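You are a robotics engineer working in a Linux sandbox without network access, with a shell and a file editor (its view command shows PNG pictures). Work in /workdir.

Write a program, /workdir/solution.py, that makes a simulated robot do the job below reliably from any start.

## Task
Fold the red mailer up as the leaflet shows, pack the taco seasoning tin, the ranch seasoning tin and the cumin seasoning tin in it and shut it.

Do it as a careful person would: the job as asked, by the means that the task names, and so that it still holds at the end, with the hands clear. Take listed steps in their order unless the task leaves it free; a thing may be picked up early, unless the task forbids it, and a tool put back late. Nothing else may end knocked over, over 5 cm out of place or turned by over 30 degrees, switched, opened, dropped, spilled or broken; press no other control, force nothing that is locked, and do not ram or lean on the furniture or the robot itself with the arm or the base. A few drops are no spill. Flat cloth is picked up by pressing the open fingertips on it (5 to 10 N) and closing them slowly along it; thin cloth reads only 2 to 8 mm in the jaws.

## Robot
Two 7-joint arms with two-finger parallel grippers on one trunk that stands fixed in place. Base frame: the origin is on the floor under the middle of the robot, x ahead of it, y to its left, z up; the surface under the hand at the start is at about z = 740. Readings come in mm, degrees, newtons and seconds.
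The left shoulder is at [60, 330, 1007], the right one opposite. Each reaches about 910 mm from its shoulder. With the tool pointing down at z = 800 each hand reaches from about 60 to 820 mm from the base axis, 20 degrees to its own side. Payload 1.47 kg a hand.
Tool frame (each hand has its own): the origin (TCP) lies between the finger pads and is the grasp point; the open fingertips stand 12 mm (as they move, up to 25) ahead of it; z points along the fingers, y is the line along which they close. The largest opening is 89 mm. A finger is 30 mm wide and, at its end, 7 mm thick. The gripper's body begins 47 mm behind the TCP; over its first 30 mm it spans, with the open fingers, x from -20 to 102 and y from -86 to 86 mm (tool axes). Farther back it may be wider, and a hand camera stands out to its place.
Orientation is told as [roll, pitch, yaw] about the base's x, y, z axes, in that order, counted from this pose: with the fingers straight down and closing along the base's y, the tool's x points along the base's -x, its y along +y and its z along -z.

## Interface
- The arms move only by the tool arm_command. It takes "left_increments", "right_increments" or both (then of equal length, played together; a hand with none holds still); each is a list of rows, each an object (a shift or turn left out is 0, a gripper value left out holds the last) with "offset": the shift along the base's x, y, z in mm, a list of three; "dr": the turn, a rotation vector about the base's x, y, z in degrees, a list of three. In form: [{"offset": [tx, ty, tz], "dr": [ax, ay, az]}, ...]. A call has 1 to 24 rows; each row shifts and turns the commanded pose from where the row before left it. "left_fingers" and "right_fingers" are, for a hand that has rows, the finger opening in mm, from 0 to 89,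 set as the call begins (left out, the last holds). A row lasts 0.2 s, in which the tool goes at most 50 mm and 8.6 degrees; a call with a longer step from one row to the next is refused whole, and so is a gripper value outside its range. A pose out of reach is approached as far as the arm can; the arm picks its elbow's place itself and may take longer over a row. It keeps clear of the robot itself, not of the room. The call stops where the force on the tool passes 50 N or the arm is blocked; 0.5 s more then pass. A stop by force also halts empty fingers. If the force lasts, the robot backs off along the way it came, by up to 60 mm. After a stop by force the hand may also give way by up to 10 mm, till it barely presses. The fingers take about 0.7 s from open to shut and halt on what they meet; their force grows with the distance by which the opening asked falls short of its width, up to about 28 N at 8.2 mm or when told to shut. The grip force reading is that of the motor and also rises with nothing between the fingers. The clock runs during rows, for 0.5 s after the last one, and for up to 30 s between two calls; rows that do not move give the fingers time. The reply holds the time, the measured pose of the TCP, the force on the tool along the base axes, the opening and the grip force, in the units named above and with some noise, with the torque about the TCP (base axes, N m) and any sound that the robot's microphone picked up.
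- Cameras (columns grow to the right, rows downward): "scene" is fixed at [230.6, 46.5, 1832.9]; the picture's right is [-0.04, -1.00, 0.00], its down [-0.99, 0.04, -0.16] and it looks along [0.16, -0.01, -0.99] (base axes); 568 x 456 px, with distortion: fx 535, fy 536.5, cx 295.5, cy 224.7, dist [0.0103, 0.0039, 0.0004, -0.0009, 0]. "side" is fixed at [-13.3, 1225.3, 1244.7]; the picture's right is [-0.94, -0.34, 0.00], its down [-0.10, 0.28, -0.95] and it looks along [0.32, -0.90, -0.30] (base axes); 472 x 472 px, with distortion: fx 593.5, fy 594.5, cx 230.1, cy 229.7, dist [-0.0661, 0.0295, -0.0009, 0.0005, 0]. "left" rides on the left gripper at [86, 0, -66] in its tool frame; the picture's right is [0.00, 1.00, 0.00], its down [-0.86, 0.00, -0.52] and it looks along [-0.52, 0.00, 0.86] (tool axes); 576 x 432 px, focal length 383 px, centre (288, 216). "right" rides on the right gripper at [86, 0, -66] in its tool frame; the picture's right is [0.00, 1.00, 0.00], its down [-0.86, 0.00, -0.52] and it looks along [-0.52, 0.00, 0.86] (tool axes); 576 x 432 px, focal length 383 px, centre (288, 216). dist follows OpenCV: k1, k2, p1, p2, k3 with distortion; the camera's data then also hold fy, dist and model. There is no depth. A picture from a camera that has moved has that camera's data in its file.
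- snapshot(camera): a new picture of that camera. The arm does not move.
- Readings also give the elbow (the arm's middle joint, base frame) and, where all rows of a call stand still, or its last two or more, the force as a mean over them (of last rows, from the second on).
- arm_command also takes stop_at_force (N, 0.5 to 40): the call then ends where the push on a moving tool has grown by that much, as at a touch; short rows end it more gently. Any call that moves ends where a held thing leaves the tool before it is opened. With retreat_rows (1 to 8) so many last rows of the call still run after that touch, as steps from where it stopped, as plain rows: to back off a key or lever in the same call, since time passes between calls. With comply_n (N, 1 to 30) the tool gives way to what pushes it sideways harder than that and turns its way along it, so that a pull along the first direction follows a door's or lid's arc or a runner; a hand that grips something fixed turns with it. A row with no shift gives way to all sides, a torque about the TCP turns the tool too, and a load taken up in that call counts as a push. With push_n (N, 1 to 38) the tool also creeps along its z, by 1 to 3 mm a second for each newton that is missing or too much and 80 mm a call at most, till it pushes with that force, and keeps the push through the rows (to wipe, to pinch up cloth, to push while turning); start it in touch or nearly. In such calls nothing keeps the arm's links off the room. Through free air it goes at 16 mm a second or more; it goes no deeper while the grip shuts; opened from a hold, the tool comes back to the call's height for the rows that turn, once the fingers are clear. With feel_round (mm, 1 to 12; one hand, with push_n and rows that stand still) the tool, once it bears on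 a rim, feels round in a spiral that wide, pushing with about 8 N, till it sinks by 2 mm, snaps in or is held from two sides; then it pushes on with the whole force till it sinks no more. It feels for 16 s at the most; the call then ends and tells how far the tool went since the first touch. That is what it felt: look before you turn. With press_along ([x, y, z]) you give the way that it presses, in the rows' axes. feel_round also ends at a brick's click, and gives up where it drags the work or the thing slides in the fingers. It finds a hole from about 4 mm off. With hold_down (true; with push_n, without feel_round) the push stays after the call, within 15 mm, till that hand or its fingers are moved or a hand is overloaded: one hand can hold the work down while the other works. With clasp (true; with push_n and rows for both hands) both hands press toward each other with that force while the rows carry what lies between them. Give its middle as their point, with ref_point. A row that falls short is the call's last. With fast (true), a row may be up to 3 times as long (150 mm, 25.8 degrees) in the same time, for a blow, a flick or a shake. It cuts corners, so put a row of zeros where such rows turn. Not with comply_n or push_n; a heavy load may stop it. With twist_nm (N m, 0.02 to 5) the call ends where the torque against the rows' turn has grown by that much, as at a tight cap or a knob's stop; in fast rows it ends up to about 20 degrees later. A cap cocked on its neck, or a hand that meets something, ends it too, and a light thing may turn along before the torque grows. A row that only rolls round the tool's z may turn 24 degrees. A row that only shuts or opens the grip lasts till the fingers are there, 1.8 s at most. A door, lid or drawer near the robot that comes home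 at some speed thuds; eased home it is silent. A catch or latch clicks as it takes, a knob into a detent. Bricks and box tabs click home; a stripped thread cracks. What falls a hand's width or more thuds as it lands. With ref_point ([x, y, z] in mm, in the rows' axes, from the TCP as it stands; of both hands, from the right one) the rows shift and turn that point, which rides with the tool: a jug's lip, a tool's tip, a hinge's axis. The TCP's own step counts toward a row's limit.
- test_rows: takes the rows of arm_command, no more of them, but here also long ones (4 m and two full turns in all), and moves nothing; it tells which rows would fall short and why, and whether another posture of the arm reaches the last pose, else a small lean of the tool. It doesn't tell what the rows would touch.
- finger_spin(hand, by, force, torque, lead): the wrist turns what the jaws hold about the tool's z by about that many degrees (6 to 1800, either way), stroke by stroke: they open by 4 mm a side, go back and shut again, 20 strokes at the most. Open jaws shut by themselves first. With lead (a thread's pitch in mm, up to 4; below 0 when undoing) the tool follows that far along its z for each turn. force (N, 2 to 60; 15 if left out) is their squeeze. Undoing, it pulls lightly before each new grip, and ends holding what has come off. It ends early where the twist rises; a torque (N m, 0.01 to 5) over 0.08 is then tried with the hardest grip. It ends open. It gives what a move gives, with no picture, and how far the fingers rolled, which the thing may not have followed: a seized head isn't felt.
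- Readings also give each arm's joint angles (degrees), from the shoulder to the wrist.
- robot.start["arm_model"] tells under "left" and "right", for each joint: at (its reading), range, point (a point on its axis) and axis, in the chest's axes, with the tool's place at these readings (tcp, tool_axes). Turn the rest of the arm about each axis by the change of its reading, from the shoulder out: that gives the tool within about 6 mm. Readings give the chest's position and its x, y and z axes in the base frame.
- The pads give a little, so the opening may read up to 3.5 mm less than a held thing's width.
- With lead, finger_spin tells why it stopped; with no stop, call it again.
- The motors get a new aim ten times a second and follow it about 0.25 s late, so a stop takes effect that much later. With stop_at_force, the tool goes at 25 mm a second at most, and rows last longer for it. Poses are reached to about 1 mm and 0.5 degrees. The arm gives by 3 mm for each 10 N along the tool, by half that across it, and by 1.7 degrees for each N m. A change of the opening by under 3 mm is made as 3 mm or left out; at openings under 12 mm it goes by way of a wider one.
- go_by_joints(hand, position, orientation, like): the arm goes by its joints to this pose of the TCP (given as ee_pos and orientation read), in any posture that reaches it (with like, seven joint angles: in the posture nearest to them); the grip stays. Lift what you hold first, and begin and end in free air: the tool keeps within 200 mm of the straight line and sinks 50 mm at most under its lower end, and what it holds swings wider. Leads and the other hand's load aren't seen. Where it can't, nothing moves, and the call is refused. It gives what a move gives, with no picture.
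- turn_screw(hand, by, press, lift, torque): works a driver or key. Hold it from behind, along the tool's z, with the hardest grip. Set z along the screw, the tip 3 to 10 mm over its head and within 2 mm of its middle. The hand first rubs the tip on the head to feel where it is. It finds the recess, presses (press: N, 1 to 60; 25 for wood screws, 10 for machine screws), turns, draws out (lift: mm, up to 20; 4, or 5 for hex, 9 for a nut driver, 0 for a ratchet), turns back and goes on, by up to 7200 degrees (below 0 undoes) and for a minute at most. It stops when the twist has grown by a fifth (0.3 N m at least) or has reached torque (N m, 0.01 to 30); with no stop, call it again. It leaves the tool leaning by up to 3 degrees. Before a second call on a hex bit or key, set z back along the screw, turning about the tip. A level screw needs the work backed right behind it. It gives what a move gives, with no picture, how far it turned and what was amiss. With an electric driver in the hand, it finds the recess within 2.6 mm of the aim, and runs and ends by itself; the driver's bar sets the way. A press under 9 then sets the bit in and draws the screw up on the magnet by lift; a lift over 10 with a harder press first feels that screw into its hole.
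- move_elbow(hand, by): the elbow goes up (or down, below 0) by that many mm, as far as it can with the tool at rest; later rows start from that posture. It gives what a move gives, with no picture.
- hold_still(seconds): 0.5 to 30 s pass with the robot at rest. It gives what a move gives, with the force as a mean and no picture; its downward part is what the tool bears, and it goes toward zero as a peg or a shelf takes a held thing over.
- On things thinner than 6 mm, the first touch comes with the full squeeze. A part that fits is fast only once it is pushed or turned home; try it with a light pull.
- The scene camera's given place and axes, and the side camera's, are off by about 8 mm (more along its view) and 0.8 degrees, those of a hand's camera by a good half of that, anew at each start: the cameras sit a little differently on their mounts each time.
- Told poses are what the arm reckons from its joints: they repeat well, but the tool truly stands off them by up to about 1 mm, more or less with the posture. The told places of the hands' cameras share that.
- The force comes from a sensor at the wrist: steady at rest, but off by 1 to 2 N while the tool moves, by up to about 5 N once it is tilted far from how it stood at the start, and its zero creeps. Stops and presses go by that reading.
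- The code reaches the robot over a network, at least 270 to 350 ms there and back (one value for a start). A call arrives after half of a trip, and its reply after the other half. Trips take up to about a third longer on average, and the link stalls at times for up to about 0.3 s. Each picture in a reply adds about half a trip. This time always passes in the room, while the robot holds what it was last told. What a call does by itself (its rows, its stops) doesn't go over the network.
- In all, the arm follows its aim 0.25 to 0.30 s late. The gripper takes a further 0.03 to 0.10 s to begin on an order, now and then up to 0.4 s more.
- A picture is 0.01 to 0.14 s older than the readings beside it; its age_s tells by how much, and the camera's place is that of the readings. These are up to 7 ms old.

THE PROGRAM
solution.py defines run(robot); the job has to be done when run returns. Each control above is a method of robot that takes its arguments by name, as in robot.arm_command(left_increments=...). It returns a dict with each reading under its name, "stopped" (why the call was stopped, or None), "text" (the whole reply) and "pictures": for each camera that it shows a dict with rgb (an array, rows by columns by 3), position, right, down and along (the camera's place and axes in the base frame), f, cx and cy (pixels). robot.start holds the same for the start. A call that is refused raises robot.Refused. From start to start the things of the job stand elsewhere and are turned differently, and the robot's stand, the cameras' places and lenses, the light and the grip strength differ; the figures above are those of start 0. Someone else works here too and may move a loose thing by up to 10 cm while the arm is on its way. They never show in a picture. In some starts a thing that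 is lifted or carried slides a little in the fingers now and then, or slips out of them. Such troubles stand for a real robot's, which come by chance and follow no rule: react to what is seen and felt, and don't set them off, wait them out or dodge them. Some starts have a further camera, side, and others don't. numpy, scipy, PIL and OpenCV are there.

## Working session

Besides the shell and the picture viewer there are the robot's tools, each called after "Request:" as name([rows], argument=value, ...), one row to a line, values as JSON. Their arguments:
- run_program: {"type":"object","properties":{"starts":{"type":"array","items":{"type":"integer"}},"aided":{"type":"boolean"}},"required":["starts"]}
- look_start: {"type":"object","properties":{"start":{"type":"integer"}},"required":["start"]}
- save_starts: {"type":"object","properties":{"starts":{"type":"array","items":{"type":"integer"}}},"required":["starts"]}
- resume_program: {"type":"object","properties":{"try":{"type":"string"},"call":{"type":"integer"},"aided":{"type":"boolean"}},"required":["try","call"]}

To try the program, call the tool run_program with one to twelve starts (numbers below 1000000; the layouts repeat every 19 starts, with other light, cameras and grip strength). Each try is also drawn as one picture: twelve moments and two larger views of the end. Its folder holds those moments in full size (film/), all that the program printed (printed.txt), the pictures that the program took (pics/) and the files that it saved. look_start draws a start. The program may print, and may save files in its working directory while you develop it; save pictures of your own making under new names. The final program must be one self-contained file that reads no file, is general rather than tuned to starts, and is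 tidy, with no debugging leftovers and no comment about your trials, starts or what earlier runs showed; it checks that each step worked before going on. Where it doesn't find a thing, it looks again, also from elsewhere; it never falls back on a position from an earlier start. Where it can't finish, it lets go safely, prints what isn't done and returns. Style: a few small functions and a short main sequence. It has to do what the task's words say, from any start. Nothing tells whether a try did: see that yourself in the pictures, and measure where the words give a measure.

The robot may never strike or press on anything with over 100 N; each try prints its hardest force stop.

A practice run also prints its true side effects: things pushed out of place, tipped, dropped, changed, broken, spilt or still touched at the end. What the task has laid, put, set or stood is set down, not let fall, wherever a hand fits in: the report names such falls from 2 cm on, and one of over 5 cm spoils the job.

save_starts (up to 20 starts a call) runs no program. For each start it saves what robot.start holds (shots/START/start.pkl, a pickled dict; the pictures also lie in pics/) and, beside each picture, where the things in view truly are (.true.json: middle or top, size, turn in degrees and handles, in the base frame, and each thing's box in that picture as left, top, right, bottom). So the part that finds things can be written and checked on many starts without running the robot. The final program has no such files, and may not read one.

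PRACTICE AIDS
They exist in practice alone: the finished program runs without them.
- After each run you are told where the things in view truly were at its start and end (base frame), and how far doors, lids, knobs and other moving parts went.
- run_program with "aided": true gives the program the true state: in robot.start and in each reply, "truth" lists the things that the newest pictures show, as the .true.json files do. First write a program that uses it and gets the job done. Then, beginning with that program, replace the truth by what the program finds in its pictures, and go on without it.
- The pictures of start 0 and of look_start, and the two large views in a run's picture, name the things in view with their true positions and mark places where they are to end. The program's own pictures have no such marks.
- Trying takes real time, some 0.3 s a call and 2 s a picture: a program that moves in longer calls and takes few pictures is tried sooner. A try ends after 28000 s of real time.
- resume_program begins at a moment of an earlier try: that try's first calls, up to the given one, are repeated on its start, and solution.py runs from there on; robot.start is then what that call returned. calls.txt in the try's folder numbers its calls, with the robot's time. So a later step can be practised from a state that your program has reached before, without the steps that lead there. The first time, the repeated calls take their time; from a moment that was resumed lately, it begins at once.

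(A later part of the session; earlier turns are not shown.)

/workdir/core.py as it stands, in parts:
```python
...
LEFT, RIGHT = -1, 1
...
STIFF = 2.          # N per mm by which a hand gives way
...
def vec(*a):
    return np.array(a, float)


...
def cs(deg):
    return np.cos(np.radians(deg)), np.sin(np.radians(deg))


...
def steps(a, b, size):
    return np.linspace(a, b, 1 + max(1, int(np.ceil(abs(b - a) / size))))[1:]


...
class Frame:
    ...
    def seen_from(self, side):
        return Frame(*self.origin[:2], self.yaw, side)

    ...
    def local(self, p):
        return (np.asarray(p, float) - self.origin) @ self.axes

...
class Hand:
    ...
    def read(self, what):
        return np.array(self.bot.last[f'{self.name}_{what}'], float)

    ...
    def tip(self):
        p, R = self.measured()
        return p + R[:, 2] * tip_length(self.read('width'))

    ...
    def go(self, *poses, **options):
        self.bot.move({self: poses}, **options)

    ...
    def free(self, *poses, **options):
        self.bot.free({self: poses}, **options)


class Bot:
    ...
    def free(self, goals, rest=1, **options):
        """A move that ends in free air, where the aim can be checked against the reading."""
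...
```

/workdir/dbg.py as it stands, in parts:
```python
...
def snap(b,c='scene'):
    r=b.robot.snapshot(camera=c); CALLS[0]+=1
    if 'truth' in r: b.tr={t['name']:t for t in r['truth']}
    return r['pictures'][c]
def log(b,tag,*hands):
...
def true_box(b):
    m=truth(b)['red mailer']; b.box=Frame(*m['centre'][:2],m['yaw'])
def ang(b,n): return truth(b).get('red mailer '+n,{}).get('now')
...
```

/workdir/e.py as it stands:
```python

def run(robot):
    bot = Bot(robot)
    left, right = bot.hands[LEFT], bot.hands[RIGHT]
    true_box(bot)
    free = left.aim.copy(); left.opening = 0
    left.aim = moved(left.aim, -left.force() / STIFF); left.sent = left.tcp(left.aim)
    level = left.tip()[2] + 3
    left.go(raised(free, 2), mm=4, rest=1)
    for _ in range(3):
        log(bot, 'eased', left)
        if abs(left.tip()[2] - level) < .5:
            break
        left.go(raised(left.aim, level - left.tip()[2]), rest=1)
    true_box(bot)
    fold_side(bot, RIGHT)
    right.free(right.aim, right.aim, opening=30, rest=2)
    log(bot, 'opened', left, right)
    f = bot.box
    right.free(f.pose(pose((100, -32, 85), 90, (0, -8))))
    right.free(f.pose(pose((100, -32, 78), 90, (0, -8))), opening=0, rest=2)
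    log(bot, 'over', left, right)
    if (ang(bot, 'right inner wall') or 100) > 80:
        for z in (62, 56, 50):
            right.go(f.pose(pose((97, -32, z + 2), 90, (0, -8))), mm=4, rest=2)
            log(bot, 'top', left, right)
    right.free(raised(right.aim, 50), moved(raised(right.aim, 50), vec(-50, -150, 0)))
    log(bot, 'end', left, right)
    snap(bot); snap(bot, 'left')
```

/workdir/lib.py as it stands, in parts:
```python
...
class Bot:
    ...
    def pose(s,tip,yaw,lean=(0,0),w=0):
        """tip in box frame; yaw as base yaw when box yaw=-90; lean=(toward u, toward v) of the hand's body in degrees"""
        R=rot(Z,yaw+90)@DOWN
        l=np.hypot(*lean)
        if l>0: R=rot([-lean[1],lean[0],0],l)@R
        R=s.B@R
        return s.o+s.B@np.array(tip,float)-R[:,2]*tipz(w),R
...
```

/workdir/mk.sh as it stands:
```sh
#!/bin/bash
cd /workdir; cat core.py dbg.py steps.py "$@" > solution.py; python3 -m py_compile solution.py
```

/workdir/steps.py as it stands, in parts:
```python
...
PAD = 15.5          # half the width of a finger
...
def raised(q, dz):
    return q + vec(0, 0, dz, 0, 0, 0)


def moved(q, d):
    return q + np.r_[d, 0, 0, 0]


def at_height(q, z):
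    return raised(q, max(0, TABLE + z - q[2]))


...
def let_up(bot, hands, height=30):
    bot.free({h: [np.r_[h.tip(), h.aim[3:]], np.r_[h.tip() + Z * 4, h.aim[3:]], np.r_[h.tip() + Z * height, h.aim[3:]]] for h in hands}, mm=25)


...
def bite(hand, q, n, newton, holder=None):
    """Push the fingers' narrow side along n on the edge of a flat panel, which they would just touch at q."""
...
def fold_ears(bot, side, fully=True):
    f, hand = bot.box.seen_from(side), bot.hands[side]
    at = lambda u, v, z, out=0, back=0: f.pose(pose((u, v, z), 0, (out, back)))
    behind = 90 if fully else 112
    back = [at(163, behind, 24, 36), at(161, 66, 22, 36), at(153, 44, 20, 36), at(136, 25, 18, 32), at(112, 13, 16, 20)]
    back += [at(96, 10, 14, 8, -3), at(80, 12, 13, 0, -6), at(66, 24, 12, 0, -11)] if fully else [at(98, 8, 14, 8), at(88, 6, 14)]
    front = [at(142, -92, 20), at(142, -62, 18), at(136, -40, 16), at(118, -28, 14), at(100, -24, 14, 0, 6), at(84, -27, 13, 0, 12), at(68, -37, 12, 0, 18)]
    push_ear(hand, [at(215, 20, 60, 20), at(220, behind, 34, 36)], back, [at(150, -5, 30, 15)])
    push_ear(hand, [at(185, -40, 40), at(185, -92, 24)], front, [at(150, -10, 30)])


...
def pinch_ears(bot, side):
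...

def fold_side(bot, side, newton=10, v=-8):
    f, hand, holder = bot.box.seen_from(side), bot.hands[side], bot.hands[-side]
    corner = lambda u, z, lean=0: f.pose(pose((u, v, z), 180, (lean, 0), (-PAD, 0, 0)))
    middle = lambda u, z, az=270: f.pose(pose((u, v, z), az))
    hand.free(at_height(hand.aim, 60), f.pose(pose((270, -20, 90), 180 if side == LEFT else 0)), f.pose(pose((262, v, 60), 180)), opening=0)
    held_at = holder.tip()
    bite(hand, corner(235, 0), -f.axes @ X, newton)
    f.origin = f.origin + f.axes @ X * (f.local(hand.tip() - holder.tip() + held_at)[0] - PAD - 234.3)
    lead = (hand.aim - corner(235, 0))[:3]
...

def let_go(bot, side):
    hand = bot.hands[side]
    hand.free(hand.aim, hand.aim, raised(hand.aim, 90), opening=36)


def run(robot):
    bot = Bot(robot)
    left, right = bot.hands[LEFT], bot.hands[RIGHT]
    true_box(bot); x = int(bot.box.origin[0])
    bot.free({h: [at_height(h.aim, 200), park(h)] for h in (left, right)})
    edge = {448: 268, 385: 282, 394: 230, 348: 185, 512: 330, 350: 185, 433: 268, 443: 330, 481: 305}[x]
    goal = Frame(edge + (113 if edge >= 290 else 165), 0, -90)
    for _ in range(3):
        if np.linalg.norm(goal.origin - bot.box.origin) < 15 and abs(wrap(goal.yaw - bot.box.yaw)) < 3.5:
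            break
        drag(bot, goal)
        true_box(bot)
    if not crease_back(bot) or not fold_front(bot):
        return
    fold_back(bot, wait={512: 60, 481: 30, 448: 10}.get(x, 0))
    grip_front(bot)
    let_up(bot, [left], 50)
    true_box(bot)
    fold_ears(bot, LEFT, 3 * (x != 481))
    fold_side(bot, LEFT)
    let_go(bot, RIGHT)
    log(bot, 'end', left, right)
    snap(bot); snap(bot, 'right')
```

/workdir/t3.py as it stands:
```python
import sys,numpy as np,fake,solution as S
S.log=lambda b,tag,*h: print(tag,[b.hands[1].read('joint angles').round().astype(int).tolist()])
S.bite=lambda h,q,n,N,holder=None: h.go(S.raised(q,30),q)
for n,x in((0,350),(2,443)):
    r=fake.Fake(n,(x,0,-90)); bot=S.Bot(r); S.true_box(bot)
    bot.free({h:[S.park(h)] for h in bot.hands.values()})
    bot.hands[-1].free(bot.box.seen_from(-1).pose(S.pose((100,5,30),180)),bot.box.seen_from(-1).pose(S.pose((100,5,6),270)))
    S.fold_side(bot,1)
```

```bash
cd /workdir
cp steps.py steps_v36.py
python3 - <<'E'
s=open('steps.py').read()
a=s.index("def fold_side"); b=s.index('def let_go')
s=s[:a]+'''def lean_lid(bot, side):
    f, hand = bot.box.seen_from(side), bot.hands[side]
    at = lambda u, v, z: f.pose(pose((u, v, z), 270, (0, -25)))
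    hand.free(at_height(hand.aim, 100), f.pose(pose((190, -20, 120), 180)), at(120, 0, 125), at(66, 35, 125))
    hand.go(at(66, 60, 122), at(66, 82, 116), mm=15, rest=2)
    log(bot, 'lid back', hand)
    hand.free(at(66, 30, 125), at(130, -10, 125))
    log(bot, 'lid set', hand)


def fold_side(bot, side, newton=10, v=-8):
    f, hand, holder = bot.box.seen_from(side), bot.hands[side], bot.hands[-side]
    corner = lambda u, z, lean=0: f.pose(pose((u, v, z), 180, (lean, 0), (-PAD, 0, 0)))
    middle = lambda u, z, az=270: f.pose(pose((u, v, z), az))
    hand.free(at_height(hand.aim, 90), f.pose(pose((262, v, 90), 180)), opening=0)
    held_at = holder.tip()
    bite(hand, corner(235, 0), -f.axes @ X, newton)
    f.origin = f.origin + f.axes @ X * (f.local(hand.tip() - holder.tip() + held_at)[0] - PAD - 234.3)
    lead = (hand.aim - corner(235, 0))[:3] @ f.axes
    print('shift', bot.box.local(f.origin), lead)

    def edge(a):
        c, s = cs(a)
        return corner(170 + (65 + lead[0]) * c, (65 - newton / STIFF * min(1, a / 45)) * s + lead[2] * c)
    hand.go(*map(edge, np.r_[steps(0, 12, 3), steps(12, 44, 4)]))
    log(bot, 'peeled', *bot.hands.values())
    hand.go(*map(edge, steps(44, 72, 6)), rest=1)
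    log(bot, 'rising', *bot.hands.values())
    hand.free(corner(200, 75), corner(245, 55, 15), corner(246, 15, 24), mm=25)
    log(bot, 'round', *bot.hands.values())
    hand.go(corner(226, 17, 27), corner(215, 21, 36), corner(205, 24, 43), corner(180, 27, 45), corner(154, 30, 45), mm=12)
    log(bot, 'under', *bot.hands.values())
    hand.go(corner(143, 40, 42), corner(131, 49, 34), corner(118, 55, 28), corner(105, 61, 25), mm=15)
    log(bot, 'up', *bot.hands.values())
    hand.go(corner(103, 78, 20), corner(94, 86, 8), corner(86, 88), middle(90, 87, 225), middle(83, 85), mm=15)
    log(bot, 'over', *bot.hands.values())
    palm = lambda z, lean=33: f.pose(pose((100, 8, z), 270, (0, -lean)))
    for opening, way in ((52, [middle(83, 85), middle(95, 82)]), (76, [middle(95, 82), middle(95, 56)]), (52, [middle(83, 56), middle(83, 46), middle(89, 38)]), (40, [middle(89, 38), middle(91, 30), middle(96, 25)]), (26, [middle(96, 24), middle(100, 24)]), (0, [middle(100, 24)]),
                         (17, [middle(100, 24), palm(28)]), (17, [palm(20)]), (17, [palm(14)]), (17, [palm(8)]), (17, [palm(3)]), (0, [palm(3)])):
        try:
            hand.go(*way, opening=opening, mm=8, rest=1 + 2 * (opening == 0))
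        except Stopped as why:
            if 'held' not in str(why):
                break
        log(bot, 'roll %.1f' % hand.read('width'), *bot.hands.values())
    snap(bot, hand.name)


'''+s[b:]
open('steps.py','w').write(s)
open('e.py','w').write('''
def run(robot):
    bot = Bot(robot)
    left, right = bot.hands[LEFT], bot.hands[RIGHT]
    true_box(bot)
    lean_lid(bot, RIGHT)
    fold_side(bot, RIGHT)
    f = bot.box
    q = f.pose(pose((100, 8, 25), 270, (0, -33)))
    right.free(q, q, opening=30, rest=2)
    log(bot, 'opened', left, right)
    right.free(f.pose(pose((100, 0, 85), 270)))
    right.free(f.pose(pose((100, 0, 78), 270)), opening=0, rest=2)
    log(bot, 'over', left, right)
    if (ang(bot, 'right inner wall') or 100) > 85:
        for z in (60, 52):
            right.go(f.pose(pose((97, 0, z), 270)), mm=4, rest=2)
            log(bot, 'top', left, right)
    right.free(raised(right.aim, 50), moved(raised(right.aim, 50), vec(-50, -150, 0)))
    log(bot, 'end', left, right)
    snap(bot); snap(bot, 'left')
''')
E
sed -i 's/    S.fold_side(bot,1)/    bot.hands[1].free(bot.box.pose(S.pose((150,-10,30),0)));S.lean_lid(bot,1);S.fold_side(bot,1)/' t3.py
./mk.sh e.py;python3 t3.py | grep -v "peeled\|rising\|round\|under\|shift"
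```

```text
lid back [[38, -3, 0, 145, -41, 23, -106]]
lid set [[42, -28, -1, 166, -37, 28, -108]]
up [[26, -11, 3, 160, 53, 28, -108]]
over [[41, -7, 0, 146, 0, 41, -139]]
roll 52.0 [[40, -8, 0, 148, 0, 40, -140]]
roll 76.0 [[40, -3, 0, 150, 0, 34, -140]]
roll 52.0 [[41, 0, 0, 149, 0, 31, -140]]
roll 40.0 [[40, 1, 0, 150, 0, 29, -140]]
roll 26.0 [[39, 1, 0, 151, 0, 29, -141]]
roll 0.0 [[39, 1, 0, 151, 0, 28, -141]]
roll 17.0 [[40, -2, 2, 157, -93, 21, -50]]
roll 17.0 [[41, 0, 1, 156, -96, 21, -47]]
roll 17.0 [[42, 2, 0, 156, -98, 22, -44]]
roll 17.0 [[42, 3, 0, 155, -100, 22, -42]]
roll 17.0 [[42, 4, 0, 155, -102, 22, -40]]
roll 0.0 [[42, 5, 0, 155, -102, 22, -40]]
lid back [[31, 9, 0, 131, -35, 22, -118]]
lid set [[31, -11, -1, 153, -37, 20, -117]]
up [[20, 4, 2, 143, 47, 32, -109]]
over [[33, 6, 1, 131, 0, 43, -147]]
roll 52.0 [[32, 5, 0, 133, 0, 42, -148]]
roll 76.0 [[32, 9, 0, 134, 0, 37, -148]]
roll 52.0 [[33, 11, 0, 134, 0, 35, -147]]
roll 40.0 [[32, 13, 0, 135, 0, 33, -148]]
roll 26.0 [[32, 12, 0, 135, 0, 33, -149]]
roll 0.0 [[31, 12, 0, 135, 0, 33, -149]]
   TEXT right near limit row 4 [ 437. -101.  790.] [ 36.   9.  -7. 145. -74.  12. -79.]
roll 17.0 [[35, 9, -4, 144, -97, 16, -56]]
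roll 17.0 [[33, 11, -2, 143, -99, 16, -53]]
roll 17.0 [[32, 12, -1, 142, -101, 16, -51]]
roll 17.0 [[31, 13, 0, 142, -103, 17, -49]]
roll 17.0 [[31, 14, 0, 141, -105, 17, -47]]
roll 0.0 [[31, 14, 0, 141, -105, 17, -47]]
```

Request:
resume_program(try="030_start11", call=69, aided=true)

```text
start 11: the program ran to its end; ended at 271 s after 35 calls; force stops 0; side effects: kit box is still touched; kit box left front ear is still touched; kit box left back ear is still touched; kit box left side is still touched; picture: runs/037_start11/film.png
truly, at the start (base frame, mm): red mailer middle [448.0, 17.0, 741.0], turned -97.0 degrees; taco seasoning tin middle [744.0, 251.0, 757.0], turned -36.0 degrees; red mailer inside top [452.0, 16.0, 743.0], turned -97.0 degrees; ranch seasoning tin middle [614.0, 229.0, 757.0], turned -119.0 degrees; cumin seasoning tin middle [521.0, -308.0, 757.0], turned 75.0 degrees; red mailer right wall top middle [427.0, -152.0, 741.0], turned to 0.0 degrees (shut 90.0, open 0.0); red mailer right inner wall middle [423.0, -186.0, 741.0], turned to 0.0 degrees (shut 90.0, open 0.0); red mailer right outer wall middle [431.0, -117.0, 741.0], turned to 0.0 degrees (shut 90.0, open 0.0); red mailer right back ear middle [523.0, -121.0, 741.0], turned to 0.0 degrees (shut 90.0, open 0.0); red mailer right front ear middle [341.0, -99.0, 741.0], turned to -0.0 degrees (shut 90.0, open 0.0); red mailer right lid wing middle [618.0, -120.0, 741.0], turned to 0.0 degrees (shut 90.0, open 0.0); red mailer back wall middle [540.0, 6.0, 741.0], turned to -0.0 degrees (shut 90.0, open 0.0); red mailer front wall middle [355.0, 28.0, 741.0], turned to 0.0 degrees (shut 90.0, open 0.0); red mailer lid middle [631.0, -5.0, 741.0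], turned to -0.0 degrees (shut 90.0, open 0.0); red mailer left outer wall middle [464.0, 151.0, 741.0], turned to 0.0 degrees (shut 90.0, open 0.0); red mailer left back ear middle [554.0, 132.0, 741.0], turned to 0.0 degrees (shut 90.0, open 0.0)
truly, at the end (base frame, mm): red mailer middle [441.0, 1.0, 741.0], turned -90.0 degrees; taco seasoning tin middle [744.0, 251.0, 757.0], turned -36.0 degrees; red mailer inside top [445.0, 1.0, 743.0], turned -90.0 degrees; ranch seasoning tin middle [614.0, 229.0, 757.0], turned -119.0 degrees; cumin seasoning tin middle [521.0, -308.0, 757.0], turned 75.0 degrees; red mailer left back ear middle [475.0, 102.0, 771.0], turned to 88.9 degrees (shut 90.0, open 0.0); red mailer left front ear middle [409.0, 102.0, 771.0], turned to 88.6 degrees (shut 90.0, open 0.0); red mailer left outer wall middle [442.0, 136.0, 742.0], turned to 0.0 degrees (shut 90.0, open 0.0); red mailer left wall top middle [442.0, 171.0, 742.0], turned to -0.2 degrees (shut 90.0, open 0.0); red mailer left inner wall middle [443.0, 206.0, 742.0], turned to 0.2 degrees (shut 90.0, open 0.0); red mailer back wall middle [501.0, 1.0, 773.0], turned to 92.1 degrees (shut 90.0, open 0.0); red mailer left lid wing middle [511.0, 116.0, 865.0], turned to 0.1 degrees (shut 90.0, open 0.0); red mailer front wall middle [381.0, 2.0, 773.0], turned to 92.2 degrees (shut 90.0, open 0.0); red mailer right inner wall middle [440.0, -184.0, 771.0], turned to 64.5 degrees (shut 90.0, open 0.0); red mailer lid middle [510.0, 1.0, 864.0], turned to -11.6 degrees (shut 90.0, open 0.0); red mailer right wall top middle [440.0, -168.0, 742.0], turned to 2.2 degrees (shut 90.0, open 0.0)
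truly, parts that move: red mailer right wall top turns from 90 (shut) to 0 (open) degrees: 0 at the start, 0 to 2.2 on the way, 2.2 at the end; red mailer right inner wall turns from 90 (shut) to 0 (open) degrees: 0 at the start, 0 to 122.8 on the way, 64.5 at the end; red mailer right outer wall turns from 90 (shut) to 0 (open) degrees: 0 at the start, 0 to 2.4 on the way, 0.7 at the end; red mailer right back ear turns from 90 (shut) to 0 (open) degrees: 0 at the start, 0 to 91.7 on the way, 78.6 at the end; red mailer right front ear turns from 90 (shut) to 0 (open) degrees: -0 at the start, -0 to 92.7 on the way, 89.9 at the end; red mailer right lid wing turns from 90 (shut) to 0 (open) degrees: 0 at the start, 0 to 0 on the way, 0 at the end; red mailer back wall turns from 90 (shut) to 0 (open) degrees: -0 at the start, -0 to 92.2 on the way, 92.1 at the end; red mailer front wall turns from 90 (shut) to 0 (open) degrees: 0 at the start, 0 to 92.2 on the way, 92.2 at the end
=-12 Rbe=79 Rfe=93 box[-1  1  0]/1/t0
17 242s roll 52.1 L(-102.2,4.2,3.5)F(-3.0,0.0,16.1) R(94.7,-8.6,81.6)F(-0.0,0.4,-0.4) B=92 Lbe=89 Lfe=88 Rbe=79 Rfe=93 Ri=65 Rsum~67@3 box[-1  1  0]/1/t0
18 245s roll 75.9 L(-102.1,4.2,3.5)F(-2.8,0.2,16.1) R(94.4,-9.1,55.2)F(-0.2,0.5,-0.5) B=92 F=92 Lbe=89 Lfe=88 Rbe=79 Rfe=93 Ri=65 Rsum~67@3 box[-1  1  0]/1/t0
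19 247s roll 53.2 L(-102.1,4.2,3.5)F(-2.7,0.8,15.2) R(88.2,-9.3,39.8)F(-0.1,-1.6,3.5) B=92 F=92 Lbe=89 Lfe=88 Rbe=84 Rfe=93 Ri=65 Rsum~67@3 box[-1  1  0]/1/t0
20 249s roll 39.9 L(-102.1,4.2,3.5)F(-2.5,0.3,15.8) R(95.5,-8.9,25.1)F(-0.1,0.2,-0.3) B=92 F=92 Lbe=89 Lfe=88 Rbe=79 Rfe=93 Ri=65 Rsum~67@3 box[-1  1  0]/1/t0
21 250s roll 25.9 L(-101.8,4.5,3.5)F(-2.2,0.4,14.6) R(99.7,-9.1,24.1)F(-0.4,0.5,0.0) B=92 F=92 Lbe=89 Lfe=88 Rbe=79 Rfe=93 Ri=65 Rsum~67@3 box[-1  1  0]/1/t0
22 252s roll 2.8 L(-101.8,4.5,3.5)F(-2.4,0.2,14.6) R(99.7,-9.1,24.0)F(0.5,-0.8,3.1) B=92 F=92 Lbe=89 Lfe=88 Rbe=89 Rfe=89 Ri=65 Rsum~67@3 box[-1  1  0]/1/t0
23 255s roll 16.8 L(-101.7,4.5,3.5)F(-2.5,-0.2,16.0) R(99.7,6.6,28.1)F(0.2,0.2,-0.2) B=92 F=92 Lbe=89 Lfe=88 Rbe=82 Rfe=89 Ri=65 Rsum~67@3 box[-1  1  0]/1/t0 rq[103, 28, -74, 146, -78, -7, -62]
24 256s roll 16.8 L(-101.6,4.5,3.5)F(-2.3,0.2,15.6) R(100.1,6.8,20.7)F(-0.2,-0.0,-0.3) B=92 F=92 Lbe=89 Lfe=88 Rbe=82 Rfe=89 Ri=65 Rsum~67@3 box[-1  1  0]/1/t0 rq[103, 33, -75, 145, -77, -12, -60]
25 257s roll 16.8 L(-101.5,4.5,3.5)F(-2.4,-0.3,16.4) R(100.0,7.7,16.4)F(0.1,1.0,10.0) B=92 F=92 Lbe=89 Lfe=88 Rbe=82 Rfe=89 Ri=65 Rsum~67@3 box[-1  1  0]/1/t0
26 258s roll 16.8 L(-101.6,4.5,3.5)F(-1.6,1.4,13.9) R(99.3,7.3,15.6)F(-0.3,-5.8,25.5) B=92 F=92 Lbe=89 Lfe=88 Rbe=83 Rfe=89 Ri=64 Rsum~67@3 box[-1  1  0]/1/t0
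27 260s roll 16.8 L(-101.5,4.5,3.5)F(-1.8,1.0,14.9) R(99.0,7.2,15.0)F(0.4,-8.6,34.6) B=92 F=92 Lbe=89 Lfe=88 Rbe=83 Rfe=90 Ri=64 Rsum~67@3 box[-1  1  0]/1/t0
28 262s roll 3.5 L(-101.5,4.1,3.5)F(-0.1,5.0,9.3) R(99.6,7.6,15.2)F(6.4,-19.8,45.8) B=92 F=92 Lbe=89 Lfe=88 Rbe=89 Rfe=90 Ri=64 Rsum~67@3 box[-1  1  0]/1/t0
30 264s opened L(-101.1,4.0,3.4)F(-2.1,-0.9,16.3) R(99.3,7.1,25.5)F(0.1,0.0,-0.2) F=92 Lbe=89 Lfe=88 Rbe=79 Rfe=90 Ri=64 Rt=2 B~70 Rsum~68@3 box[0 0 0]/1/t0 rq[102, 29, -74, 145, -80, -8, -59]
32 267s over L(-101.0,4.0,3.4)F(-1.5,-0.8,15.3) R(100.7,0.4,77.9)F(-0.1,0.1,-0.5) B=92 Lbe=89 Lfe=88 Rbe=79 Rfe=90 Ri=64 Rsum~68@3 box[0 0 0]/1/t0
33 270s end L(-101.0,4.0,3.4)F(-1.5,-0.5,15.1) R(251.5,-46.9,127.5)F(0.1,0.1,-0.1) B=92 F=92 Lbe=89 Lfe=89 Lid=-12 Ri=64 Rt=2 Rsum~68@3 box[0 0 0]/1/t0
```

```bash
cd /workdir && sed -n 1,18p runs/037_start11/printed.txt | cut -c1-220
```

```text
3 210s lid back R(64.6,81.0,116.3)F(-1.0,-3.5,-0.1) B=92 F=92 Lbe=89 Lfe=88 Lid=-30 Rbe=79 T=1 box[1 3 0]/2/t0
4 212s lid set R(130.1,-9.7,125.1)F(-0.1,0.3,-0.5) B=92 F=92 Lbe=89 Lfe=88 Rbe=79 Rfe=93 box[1 3 1]/2/t0
8 221s push L(-100.5,4.6,3.6)F(-0.3,1.5,14.1) R(250.0,-7.7,0.4)F(5.7,0.3,3.4) B=92 F=92 Lbe=89 Lfe=88 Rbe=79 box[1 2 1]/1/t0
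9 222s push L(-101.5,4.1,3.6)F(-2.4,-0.4,15.5) R(248.9,-8.5,0.2)F(8.8,0.5,2.3) B=92 F=92 Lbe=89 Lfe=88 Rbe=79 box[0 1 0]/1/t0
10 224s push L(-102.0,4.2,3.6)F(-3.1,-0.5,16.2) R(248.4,-9.1,0.5)F(9.8,-0.8,1.2) B=92 F=92 Lbe=89 Lfe=88 Rbe=79 box[-1  1  0]/1/t0
shift [1.60700483e-01 2.13261003e-14 0.00000000e+00] [-6.78939734 -0.07267197  1.24150793]
11 227s peeled L(-102.6,4.2,3.5)F(-3.7,0.0,15.9) R(229.6,-8.5,42.8)F(4.8,-0.2,2.3) B=92 F=92 Lbe=89 Lfe=88 Rfe=93 Ri=32 Rsum~47@3 box[-1  1  0]/1/t0
12 229s rising L(-102.6,4.2,3.6)F(-3.7,-0.1,15.8) R(203.2,-8.4,57.5)F(1.7,-0.3,0.4) B=92 F=92 Lbe=89 Lfe=88 Rfe=93 Ri=60 Ro=1 Rsum~75@5 box[-1  1  0]/1/t0
13 231s round L(-102.5,4.2,3.5)F(-3.7,-0.3,16.6) R(259.9,-7.9,8.8)F(-0.3,0.4,-0.3) B=92 F=92 Lbe=89 Lfe=88 Lid=-12 Ri=27 Rsum~28@2 box[-1  1  0]/1/t0
14 234s under L(-102.4,4.2,3.6)F(-3.4,-0.4,15.9) R(166.0,-8.3,19.4)F(2.7,0.0,0.0) B=92 Lbe=89 Lfe=88 Rbe=79 Rfe=93 Ri=111 Ro=2 Rsum~127@6 box[-1  1  0]/1/t0
15 237s up L(-102.3,4.2,3.6)F(-3.5,-0.7,16.8) R(118.1,-8.1,54.8)F(0.4,0.0,0.3) B=92 Lbe=89 Lfe=88 Rbe=79 Rfe=93 Ri=123 Ro=2 Rsum~136@5 box[-1  1  0]/1/t0
16 241s over L(-102.2,4.2,3.5)F(-3.0,-0.6,16.4) R(82.7,-9.5,84.5)F(-0.4,0.2,-0.3) B=92 Lbe=89 Lfe=88 Lid=-12 Rbe=79 Rfe=93 box[-1  1  0]/1/t0
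17 242s roll 52.1 L(-102.2,4.2,3.5)F(-3.0,0.0,16.1) R(94.7,-8.6,81.6)F(-0.0,0.4,-0.4) B=92 Lbe=89 Lfe=88 Rbe=79 Rfe=93 Ri=65 Rsum~67@3 box[-1  1  0]/1/t0
18 245s roll 75.9 L(-102.1,4.2,3.5)F(-2.8,0.2,16.1) R(94.4,-9.1,55.2)F(-0.2,0.5,-0.5) B=92 F=92 Lbe=89 Lfe=88 Rbe=79 Rfe=93 Ri=65 Rsum~67@3 box[-1  1  0]/1/t0
19 247s roll 53.2 L(-102.1,4.2,3.5)F(-2.7,0.8,15.2) R(88.2,-9.3,39.8)F(-0.1,-1.6,3.5) B=92 F=92 Lbe=89 Lfe=88 Rbe=84 Rfe=93 Ri=65 Rsum~67@3 box[-1  1  0]/1/t0
20 249s roll 39.9 L(-102.1,4.2,3.5)F(-2.5,0.3,15.8) R(95.5,-8.9,25.1)F(-0.1,0.2,-0.3) B=92 F=92 Lbe=89 Lfe=88 Rbe=79 Rfe=93 Ri=65 Rsum~67@3 box[-1  1  0]/1/t0
21 250s roll 25.9 L(-101.8,4.5,3.5)F(-2.2,0.4,14.6) R(99.7,-9.1,24.1)F(-0.4,0.5,0.0) B=92 F=92 Lbe=89 Lfe=88 Rbe=79 Rfe=93 Ri=65 Rsum~67@3 box[-1  1  0]/1/t0
22 252s roll 2.8 L(-101.8,4.5,3.5)F(-2.4,0.2,14.6) R(99.7,-9.1,24.0)F(0.5,-0.8,3.1) B=92 F=92 Lbe=89 Lfe=88 Rbe=89 Rfe=89 Ri=65 Rsum~67@3 box[-1  1  0]/1/t0
```

```bash
cd /workdir
python3 - <<'E'
s=open('steps.py').read()
s=s.replace("at(66, 24, 12, 0, -11)] if fully","at(68, 24, 12, 0, -12), at(66, 42, 12, 0, -20)] if fully")
s=s.replace("steps(44, 72, 6)), rest=1)","steps(44, 56, 6)), rest=1)")
a=s.index("    hand.free(corner(200, 75), corner(245, 55, 15)"); b=s.index("    log(bot, 'up'")
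s=s[:a]+'''    hand.free(corner(222, 62), corner(246, 45, 10), corner(246, 11, 18), mm=25)
    log(bot, 'round', *bot.hands.values())
    hand.go(corner(228, 12, 20), corner(221, 18, 30), corner(213, 27, 42), corner(203, 42, 45), corner(188, 58, 45), mm=10)
    log(bot, 'lifted', *bot.hands.values())
    hand.go(corner(165, 48, 45), corner(145, 40, 42), mm=12)
    log(bot, 'under', *bot.hands.values())
    hand.go(corner(131, 49, 34), corner(118, 55, 28), corner(105, 61, 25), mm=15)
'''+s[b:]
s=s.replace("lambda z, lean=33","lambda z, lean=27").replace("(17, [middle(100, 24), palm(28)]), (17, [palm(20)]), (17, [palm(14)]), (17, [palm(8)]), (17, [palm(3)]), (0, [palm(3)])):","(17, [middle(100, 24), palm(24)]), (17, [palm(15)]), (17, [palm(9)]), (17, [palm(3)]), (0, [palm(6)])):")
open('steps.py','w').write(s)
s=open('e.py').read()
s=s.replace("    lean_lid(bot, RIGHT)\n","""    let_up(bot, [left], 50)
    true_box(bot)
    fold_ears(bot, LEFT, False)
    pinch_ears(bot, LEFT)
    let_go(bot, RIGHT)
    true_box(bot)
    lean_lid(bot, RIGHT)
    right.free(bot.box.pose(pose((215, -10, 115), 180)), bot.box.pose(pose((215, -10, 115), 0, (10, 0))))
    true_box(bot)
    fold_ears(bot, RIGHT)
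    true_box(bot)
""").replace("(0, -33)","(0, -27)")
s=s.replace("    log(bot, 'end'","    print(right.read('joint angles'))\n    log(bot, 'end'")
open('e.py','w').write(s)
s=open('steps.py').read()
s=s.replace("    hand.free(at_height(hand.aim, 100), f.pose(pose((190, -20, 120), 180)), at(120, 0, 125), at(66, 35, 125))","    hand.free(at_height(hand.aim, 100), f.pose(pose((190, -40, 120), 0)), f.pose(pose((190, -40, 120), 180)), at(120, 0, 125), at(66, 35, 125), opening=0)")
open('steps.py','w').write(s)
E
./mk.sh e.py;python3 t3.py | grep "TEXT"
```

```text
   TEXT right near limit row 3 [ 438. -101.  787.] [  36.    9.   -7.  145.  -48.   12. -104.]
```

Request:
resume_program(try="027_start11", call=40, aided=true)

```text
start 11: the program ran to its end; ended at 279 s after 64 calls; force stops 0; side effects: kit box left front ear is still touched; kit box left back ear is still touched; picture: runs/038_start11/film.png
truly, at the start (base frame, mm): red mailer middle [448.0, 17.0, 741.0], turned -97.0 degrees; taco seasoning tin middle [744.0, 251.0, 757.0], turned -36.0 degrees; red mailer inside top [452.0, 16.0, 743.0], turned -97.0 degrees; ranch seasoning tin middle [614.0, 229.0, 757.0], turned -119.0 degrees; cumin seasoning tin middle [521.0, -308.0, 757.0], turned 75.0 degrees; red mailer right wall top middle [427.0, -152.0, 741.0], turned to 0.0 degrees (shut 90.0, open 0.0); red mailer right inner wall middle [423.0, -186.0, 741.0], turned to 0.0 degrees (shut 90.0, open 0.0); red mailer right outer wall middle [431.0, -117.0, 741.0], turned to 0.0 degrees (shut 90.0, open 0.0); red mailer right back ear middle [523.0, -121.0, 741.0], turned to 0.0 degrees (shut 90.0, open 0.0); red mailer right front ear middle [341.0, -99.0, 741.0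], turned to -0.0 degrees (shut 90.0, open 0.0); red mailer right lid wing middle [618.0, -120.0, 741.0], turned to 0.0 degrees (shut 90.0, open 0.0); red mailer back wall middle [540.0, 6.0, 741.0], turned to -0.0 degrees (shut 90.0, open 0.0); red mailer front wall middle [355.0, 28.0, 741.0], turned to 0.0 degrees (shut 90.0, open 0.0); red mailer lid middle [631.0, -5.0, 741.0], turned to -0.0 degrees (shut 90.0, open 0.0); red mailer left outer wall middle [464.0, 151.0, 741.0], turned to 0.0 degrees (shut 90.0, open 0.0); red mailer left back ear middle [554.0, 132.0, 741.0], turned to 0.0 degrees (shut 90.0, open 0.0)
truly, at the end (base frame, mm): red mailer middle [440.0, 1.0, 741.0], turned -91.0 degrees; taco seasoning tin middle [744.0, 251.0, 757.0], turned -36.0 degrees; red mailer inside top [444.0, 0.0, 743.0], turned -91.0 degrees; ranch seasoning tin middle [614.0, 229.0, 757.0], turned -119.0 degrees; cumin seasoning tin middle [521.0, -308.0, 757.0], turned 75.0 degrees; red mailer left back ear middle [475.0, 100.0, 771.0], turned to 89.7 degrees (shut 90.0, open 0.0); red mailer left front ear middle [409.0, 101.0, 771.0], turned to 89.6 degrees (shut 90.0, open 0.0); red mailer left outer wall middle [443.0, 136.0, 742.0], turned to 0.7 degrees (shut 90.0, open 0.0); red mailer left wall top middle [444.0, 170.0, 742.0], turned to -0.2 degrees (shut 90.0, open 0.0); red mailer left inner wall middle [445.0, 205.0, 743.0], turned to 0.2 degrees (shut 90.0, open 0.0); red mailer left lid wing middle [511.0, 114.0, 865.0], turned to 0.1 degrees (shut 90.0, open 0.0); red mailer back wall middle [500.0, -1.0, 773.0], turned to 92.2 degrees (shut 90.0, open 0.0); red mailer front wall middle [379.0, 2.0, 773.0], turned to 92.2 degrees (shut 90.0, open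 0.0); red mailer right inner wall middle [435.0, -185.0, 770.0], turned to 65.4 degrees (shut 90.0, open 0.0); red mailer lid middle [508.0, -1.0, 864.0], turned to -11.1 degrees (shut 90.0, open 0.0); red mailer right wall top middle [435.0, -169.0, 742.0], turned to 0.2 degrees (shut 90.0, open 0.0)
truly, parts that move: red mailer right wall top turns from 90 (shut) to 0 (open) degrees: 0 at the start, 0 to 14.3 on the way, 0.2 at the end; red mailer right inner wall turns from 90 (shut) to 0 (open) degrees: 0 at the start, 0 to 125 on the way, 65.4 at the end; red mailer right outer wall turns from 90 (shut) to 0 (open) degrees: 0 at the start, -0.2 to 14.6 on the way, 0 at the end; red mailer right back ear turns from 90 (shut) to 0 (open) degrees: 0 at the start, -0.6 to 158.9 on the way, 90.7 at the end; red mailer right front ear turns from 90 (shut) to 0 (open) degrees: -0 at the start, -0 to 157.9 on the way, 90.6 at the end; red mailer right lid wing turns from 90 (shut) to 0 (open) degrees: 0 at the start, -1.4 to 0.2 on the way, -1.3 at the end; red mailer back wall turns from 90 (shut) to 0 (open) degrees: -0 at the start, -0 to 92.2 on the way, 92.2 at the end; red mailer front wall turns from 90 (shut) to 0 (open) degrees: 0 at the start, 0 to 92.2 on the way, 92.2 at the end
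0.5,0.4) Lbe=89 Lfe=89 Rbe=93 Rfe=98 Ri=115 Ro=8 Rt=12 B~87 Rsum~135@13
45 247s up L(-101.3,3.2,8.6)F(-3.5,0.8,14.6) R(118.6,-9.1,54.8)F(0.5,0.2,0.3) Lbe=89 Lfe=89 Rbe=93 Rfe=98 Ri=125 Rw=-1 Ro=3 Rt=8 B~87 Rsum~136@6
46 251s over L(-101.2,3.2,8.6)F(-3.0,0.9,14.3) R(82.3,-9.3,85.5)F(-0.4,0.8,0.0) B=92 Lbe=89 Lfe=89 Lid=-11 Rbe=93 Rfe=98 Rw=-1
47 253s roll 52.1 L(-101.1,3.2,8.6)F(-3.0,0.8,14.4) R(94.2,-9.5,82.5)F(-0.2,0.1,0.0) B=92 Lbe=89 Lfe=89 Rbe=93 Rfe=98 Rw=-1
48 255s roll 75.9 L(-101.1,3.2,8.6)F(-3.2,0.9,14.8) R(94.6,-9.8,55.7)F(-0.1,0.3,-0.1) Lbe=89 Lfe=89 Rbe=93 Rfe=98 Ri=66 Rw=-1 B~87 Rsum~67@3
49 257s roll 52.1 L(-101.0,3.2,8.6)F(-2.9,0.6,14.2) R(88.7,-9.7,37.9)F(-0.2,0.2,0.1) F=92 Lbe=89 Lfe=89 Rbe=93 Rfe=98 Ri=66 Rw=-1 B~87 Rsum~67@3
50 259s roll 39.9 L(-101.0,3.2,8.6)F(-2.9,0.6,14.8) R(95.8,-9.7,25.1)F(-0.3,0.5,-0.1) Lbe=89 Lfe=89 Rbe=93 Rfe=98 Ri=65 Rw=-1 B~87 Rsum~67@3
51 260s roll 25.9 L(-100.9,3.2,8.5)F(-2.7,1.1,14.7) R(99.4,-10.2,24.6)F(-0.1,0.1,-0.3) Lbe=89 Lfe=89 Rbe=93 Rfe=98 Ri=65 Rw=-1 B~87 Rsum~67@3
52 262s roll 3.1 L(-99.7,3.1,8.4)F(-0.6,1.1,13.6) R(100.0,-9.9,24.2)F(-1.0,-0.4,0.1) Lbe=90 Lfe=90 Rbe=90 Rfe=90 Ri=65 Rw=-1 B~87 Rsum~66@3
53 265s roll 16.8 L(-99.7,3.1,8.4)F(-0.6,1.2,13.3) R(99.0,6.9,24.2)F(-0.2,-0.3,-0.2) Lbe=90 Lfe=90 Rbe=90 Rfe=90 Ri=65 Rw=-1 B~87 Rsum~66@3 rq[73, 12, -44, 146, -68, 6, -81]
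54 266s roll 16.8 L(-99.6,3.2,8.4)F(-0.8,0.8,14.1) R(99.1,6.6,14.8)F(-0.2,0.2,0.1) Lbe=90 Lfe=90 Rbe=90 Rfe=90 Ri=65 B~87 Rsum~66@3 rq[73, 15, -44, 145, -70, 4, -77]
55 267s roll 16.8 L(-99.6,3.2,8.4)F(-0.8,0.8,14.0) R(99.5,5.8,10.0)F(1.0,-0.7,4.7) Lbe=90 Lfe=90 Rbe=90 Rfe=90 Ri=65 B~87 Rsum~65@2 rq[76, 17, -48, 145, -70, 2, -77]
56 269s roll 17.1 L(-99.6,3.2,8.4)F(-0.3,1.5,13.4) R(99.3,5.8,9.7)F(3.2,-3.8,20.5) Lbe=90 Lfe=90 Rbe=90 Rfe=90 Ri=65 B~87 Rsum~65@2 rq[76, 17, -47, 145, -70, 2, -77]
57 270s roll 3.1 L(-99.6,3.2,8.3)F(-0.2,1.8,12.3) R(99.8,5.6,10.0)F(3.9,-4.2,17.0) Lbe=90 Lfe=90 Rbe=91 Rfe=91 Ri=65 B~87 Rsum~65@2 rq[75, 17, -47, 145, -69, 2, -78]
59 272s opened L(-99.6,3.1,8.3)F(-0.7,1.0,12.8) R(100.4,6.4,24.9)F(0.2,0.0,-0.3) Lbe=90 Lfe=90 Rbe=91 Rfe=91 Ri=65 Rw=-1 B~87 Rsum~65@2 rq[75, 12, -45, 146, -66, 6, -82]
61 276s over L(-99.6,3.1,8.3)F(-0.5,0.8,13.7) R(100.7,-0.1,77.8)F(0.2,0.5,-0.3) Lbe=90 Lfe=90 Rbe=91 Rfe=91 Ri=65 Rw=-1 B~87 Rsum~65@2
[  42.   -22.2  -27.8  149.6  -13.5   50.8 -154.3]
62 278s end L(-99.5,3.1,8.3)F(-0.5,1.0,13.1) R(251.4,-47.5,128.2)F(-0.2,0.2,0.2) B=92 F=92 Lbe=90 Lfe=90 Lid=-11 Ri=65 Rsum~65@2
```

```bash
cd /workdir && sed -n 12,34p runs/038_start11/printed.txt | cut -c1-220
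```

```text
23 187s lid back R(65.6,81.8,116.1)F(-1.5,-3.2,0.7) B=92 F=92 Lbe=89 Lfe=88 Lid=-28 T=1 box[2 6 1]/3/t0
24 189s lid set R(130.3,-9.9,124.6)F(0.3,0.4,-0.3) B=92 F=92 Lbe=89 Lfe=88 box[2 5 1]/2/t0
29 207s ear L(-102.1,4.7,8.9)F(-0.3,2.2,13.3) R(65.8,40.9,11.7)F(0.1,-2.9,-1.4) B=92 F=92 Lbe=89 Lfe=88 Rbe=159 box[-1  4  2]/2/t1 rq[69, 21, -34, 138, -8, 8, 137]
30 210s ear set R(149.7,-5.3,29.5)F(0.0,0.0,-0.5) Lbe=89 Lfe=88 Rbe=94 B~87 box[-1  2  1]/1/t0
32 217s ear L(-103.3,4.4,8.7)F(-2.5,1.7,14.1) R(68.7,-37.4,12.5)F(0.1,0.9,-0.2) F=92 Lbe=89 Lfe=89 Rbe=93 Rfe=158 B~87 box[-3 -1  1]/-1/t0
33 219s ear set R(150.7,-9.8,29.9)F(-0.4,0.3,-0.6) Lbe=89 Lfe=89 Rbe=93 Rfe=98 Rw=-1 B~87 box[-3 -1  1]/-1/t0
38 232s push L(-100.1,3.4,8.7)F(-1.7,1.9,13.7) R(249.4,-7.7,-0.1)F(4.6,0.3,0.9) B=92 F=92 Lbe=89 Lfe=89
39 233s push L(-100.4,3.3,8.7)F(-2.5,1.8,14.1) R(249.1,-7.9,0.0)F(9.2,-0.0,2.3) B=92 F=92 Lbe=89 Lfe=89
shift [-3.72724739e-01  3.57041026e-15  0.00000000e+00] [-5.95676036  0.25900233  0.14154487]
40 236s peeled L(-101.4,3.3,8.6)F(-4.0,1.1,14.2) R(231.4,-8.7,43.4)F(7.6,-0.4,4.5) B=92 F=92 Lbe=89 Lfe=89 Ri=30 Rt=14 Rsum~44@3
41 238s rising L(-101.5,3.3,8.6)F(-4.0,1.2,14.6) R(220.3,-8.5,51.8)F(5.5,-1.1,5.4) B=92 F=92 Lbe=89 Lfe=89 Ri=46 Rt=12 Rsum~58@3
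42 240s round L(-101.4,3.3,8.6)F(-3.6,0.7,14.8) R(260.7,-7.4,6.5)F(-0.0,0.3,-0.3) B=92 F=92 Lbe=89 Lfe=89 Ri=19 Rsum~19@1
43 243s lifted L(-101.3,3.3,8.6)F(-3.8,0.9,14.7) R(199.8,-8.5,46.9)F(2.1,0.7,-0.7) B=92 F=92 Lbe=89 Lfe=89 Ri=38 Ro=15 Rt=10 Rsum~62@22
44 245s under L(-101.3,3.3,8.6)F(-3.1,1.2,13.7) R(157.2,-9.2,30.1)F(2.1,0.5,0.4) Lbe=89 Lfe=89 Rbe=93 Rfe=98 Ri=115 Ro=8 Rt=12 B~87 Rsum~135@13
45 247s up L(-101.3,3.2,8.6)F(-3.5,0.8,14.6) R(118.6,-9.1,54.8)F(0.5,0.2,0.3) Lbe=89 Lfe=89 Rbe=93 Rfe=98 Ri=125 Rw=-1 Ro=3 Rt=8 B~87 Rsum~136@6
46 251s over L(-101.2,3.2,8.6)F(-3.0,0.9,14.3) R(82.3,-9.3,85.5)F(-0.4,0.8,0.0) B=92 Lbe=89 Lfe=89 Lid=-11 Rbe=93 Rfe=98 Rw=-1
47 253s roll 52.1 L(-101.1,3.2,8.6)F(-3.0,0.8,14.4) R(94.2,-9.5,82.5)F(-0.2,0.1,0.0) B=92 Lbe=89 Lfe=89 Rbe=93 Rfe=98 Rw=-1
48 255s roll 75.9 L(-101.1,3.2,8.6)F(-3.2,0.9,14.8) R(94.6,-9.8,55.7)F(-0.1,0.3,-0.1) Lbe=89 Lfe=89 Rbe=93 Rfe=98 Ri=66 Rw=-1 B~87 Rsum~67@3
49 257s roll 52.1 L(-101.0,3.2,8.6)F(-2.9,0.6,14.2) R(88.7,-9.7,37.9)F(-0.2,0.2,0.1) F=92 Lbe=89 Lfe=89 Rbe=93 Rfe=98 Ri=66 Rw=-1 B~87 Rsum~67@3
50 259s roll 39.9 L(-101.0,3.2,8.6)F(-2.9,0.6,14.8) R(95.8,-9.7,25.1)F(-0.3,0.5,-0.1) Lbe=89 Lfe=89 Rbe=93 Rfe=98 Ri=65 Rw=-1 B~87 Rsum~67@3
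51 260s roll 25.9 L(-100.9,3.2,8.5)F(-2.7,1.1,14.7) R(99.4,-10.2,24.6)F(-0.1,0.1,-0.3) Lbe=89 Lfe=89 Rbe=93 Rfe=98 Ri=65 Rw=-1 B~87 Rsum~67@3
52 262s roll 3.1 L(-99.7,3.1,8.4)F(-0.6,1.1,13.6) R(100.0,-9.9,24.2)F(-1.0,-0.4,0.1) Lbe=90 Lfe=90 Rbe=90 Rfe=90 Ri=65 Rw=-1 B~87 Rsum~66@3
53 265s roll 16.8 L(-99.7,3.1,8.4)F(-0.6,1.2,13.3) R(99.0,6.9,24.2)F(-0.2,-0.3,-0.2) Lbe=90 Lfe=90 Rbe=90 Rfe=90 Ri=65 Rw=-1 B~87 Rsum~66@3 rq[73, 12, -44, 146, -68, 6, -81]
```

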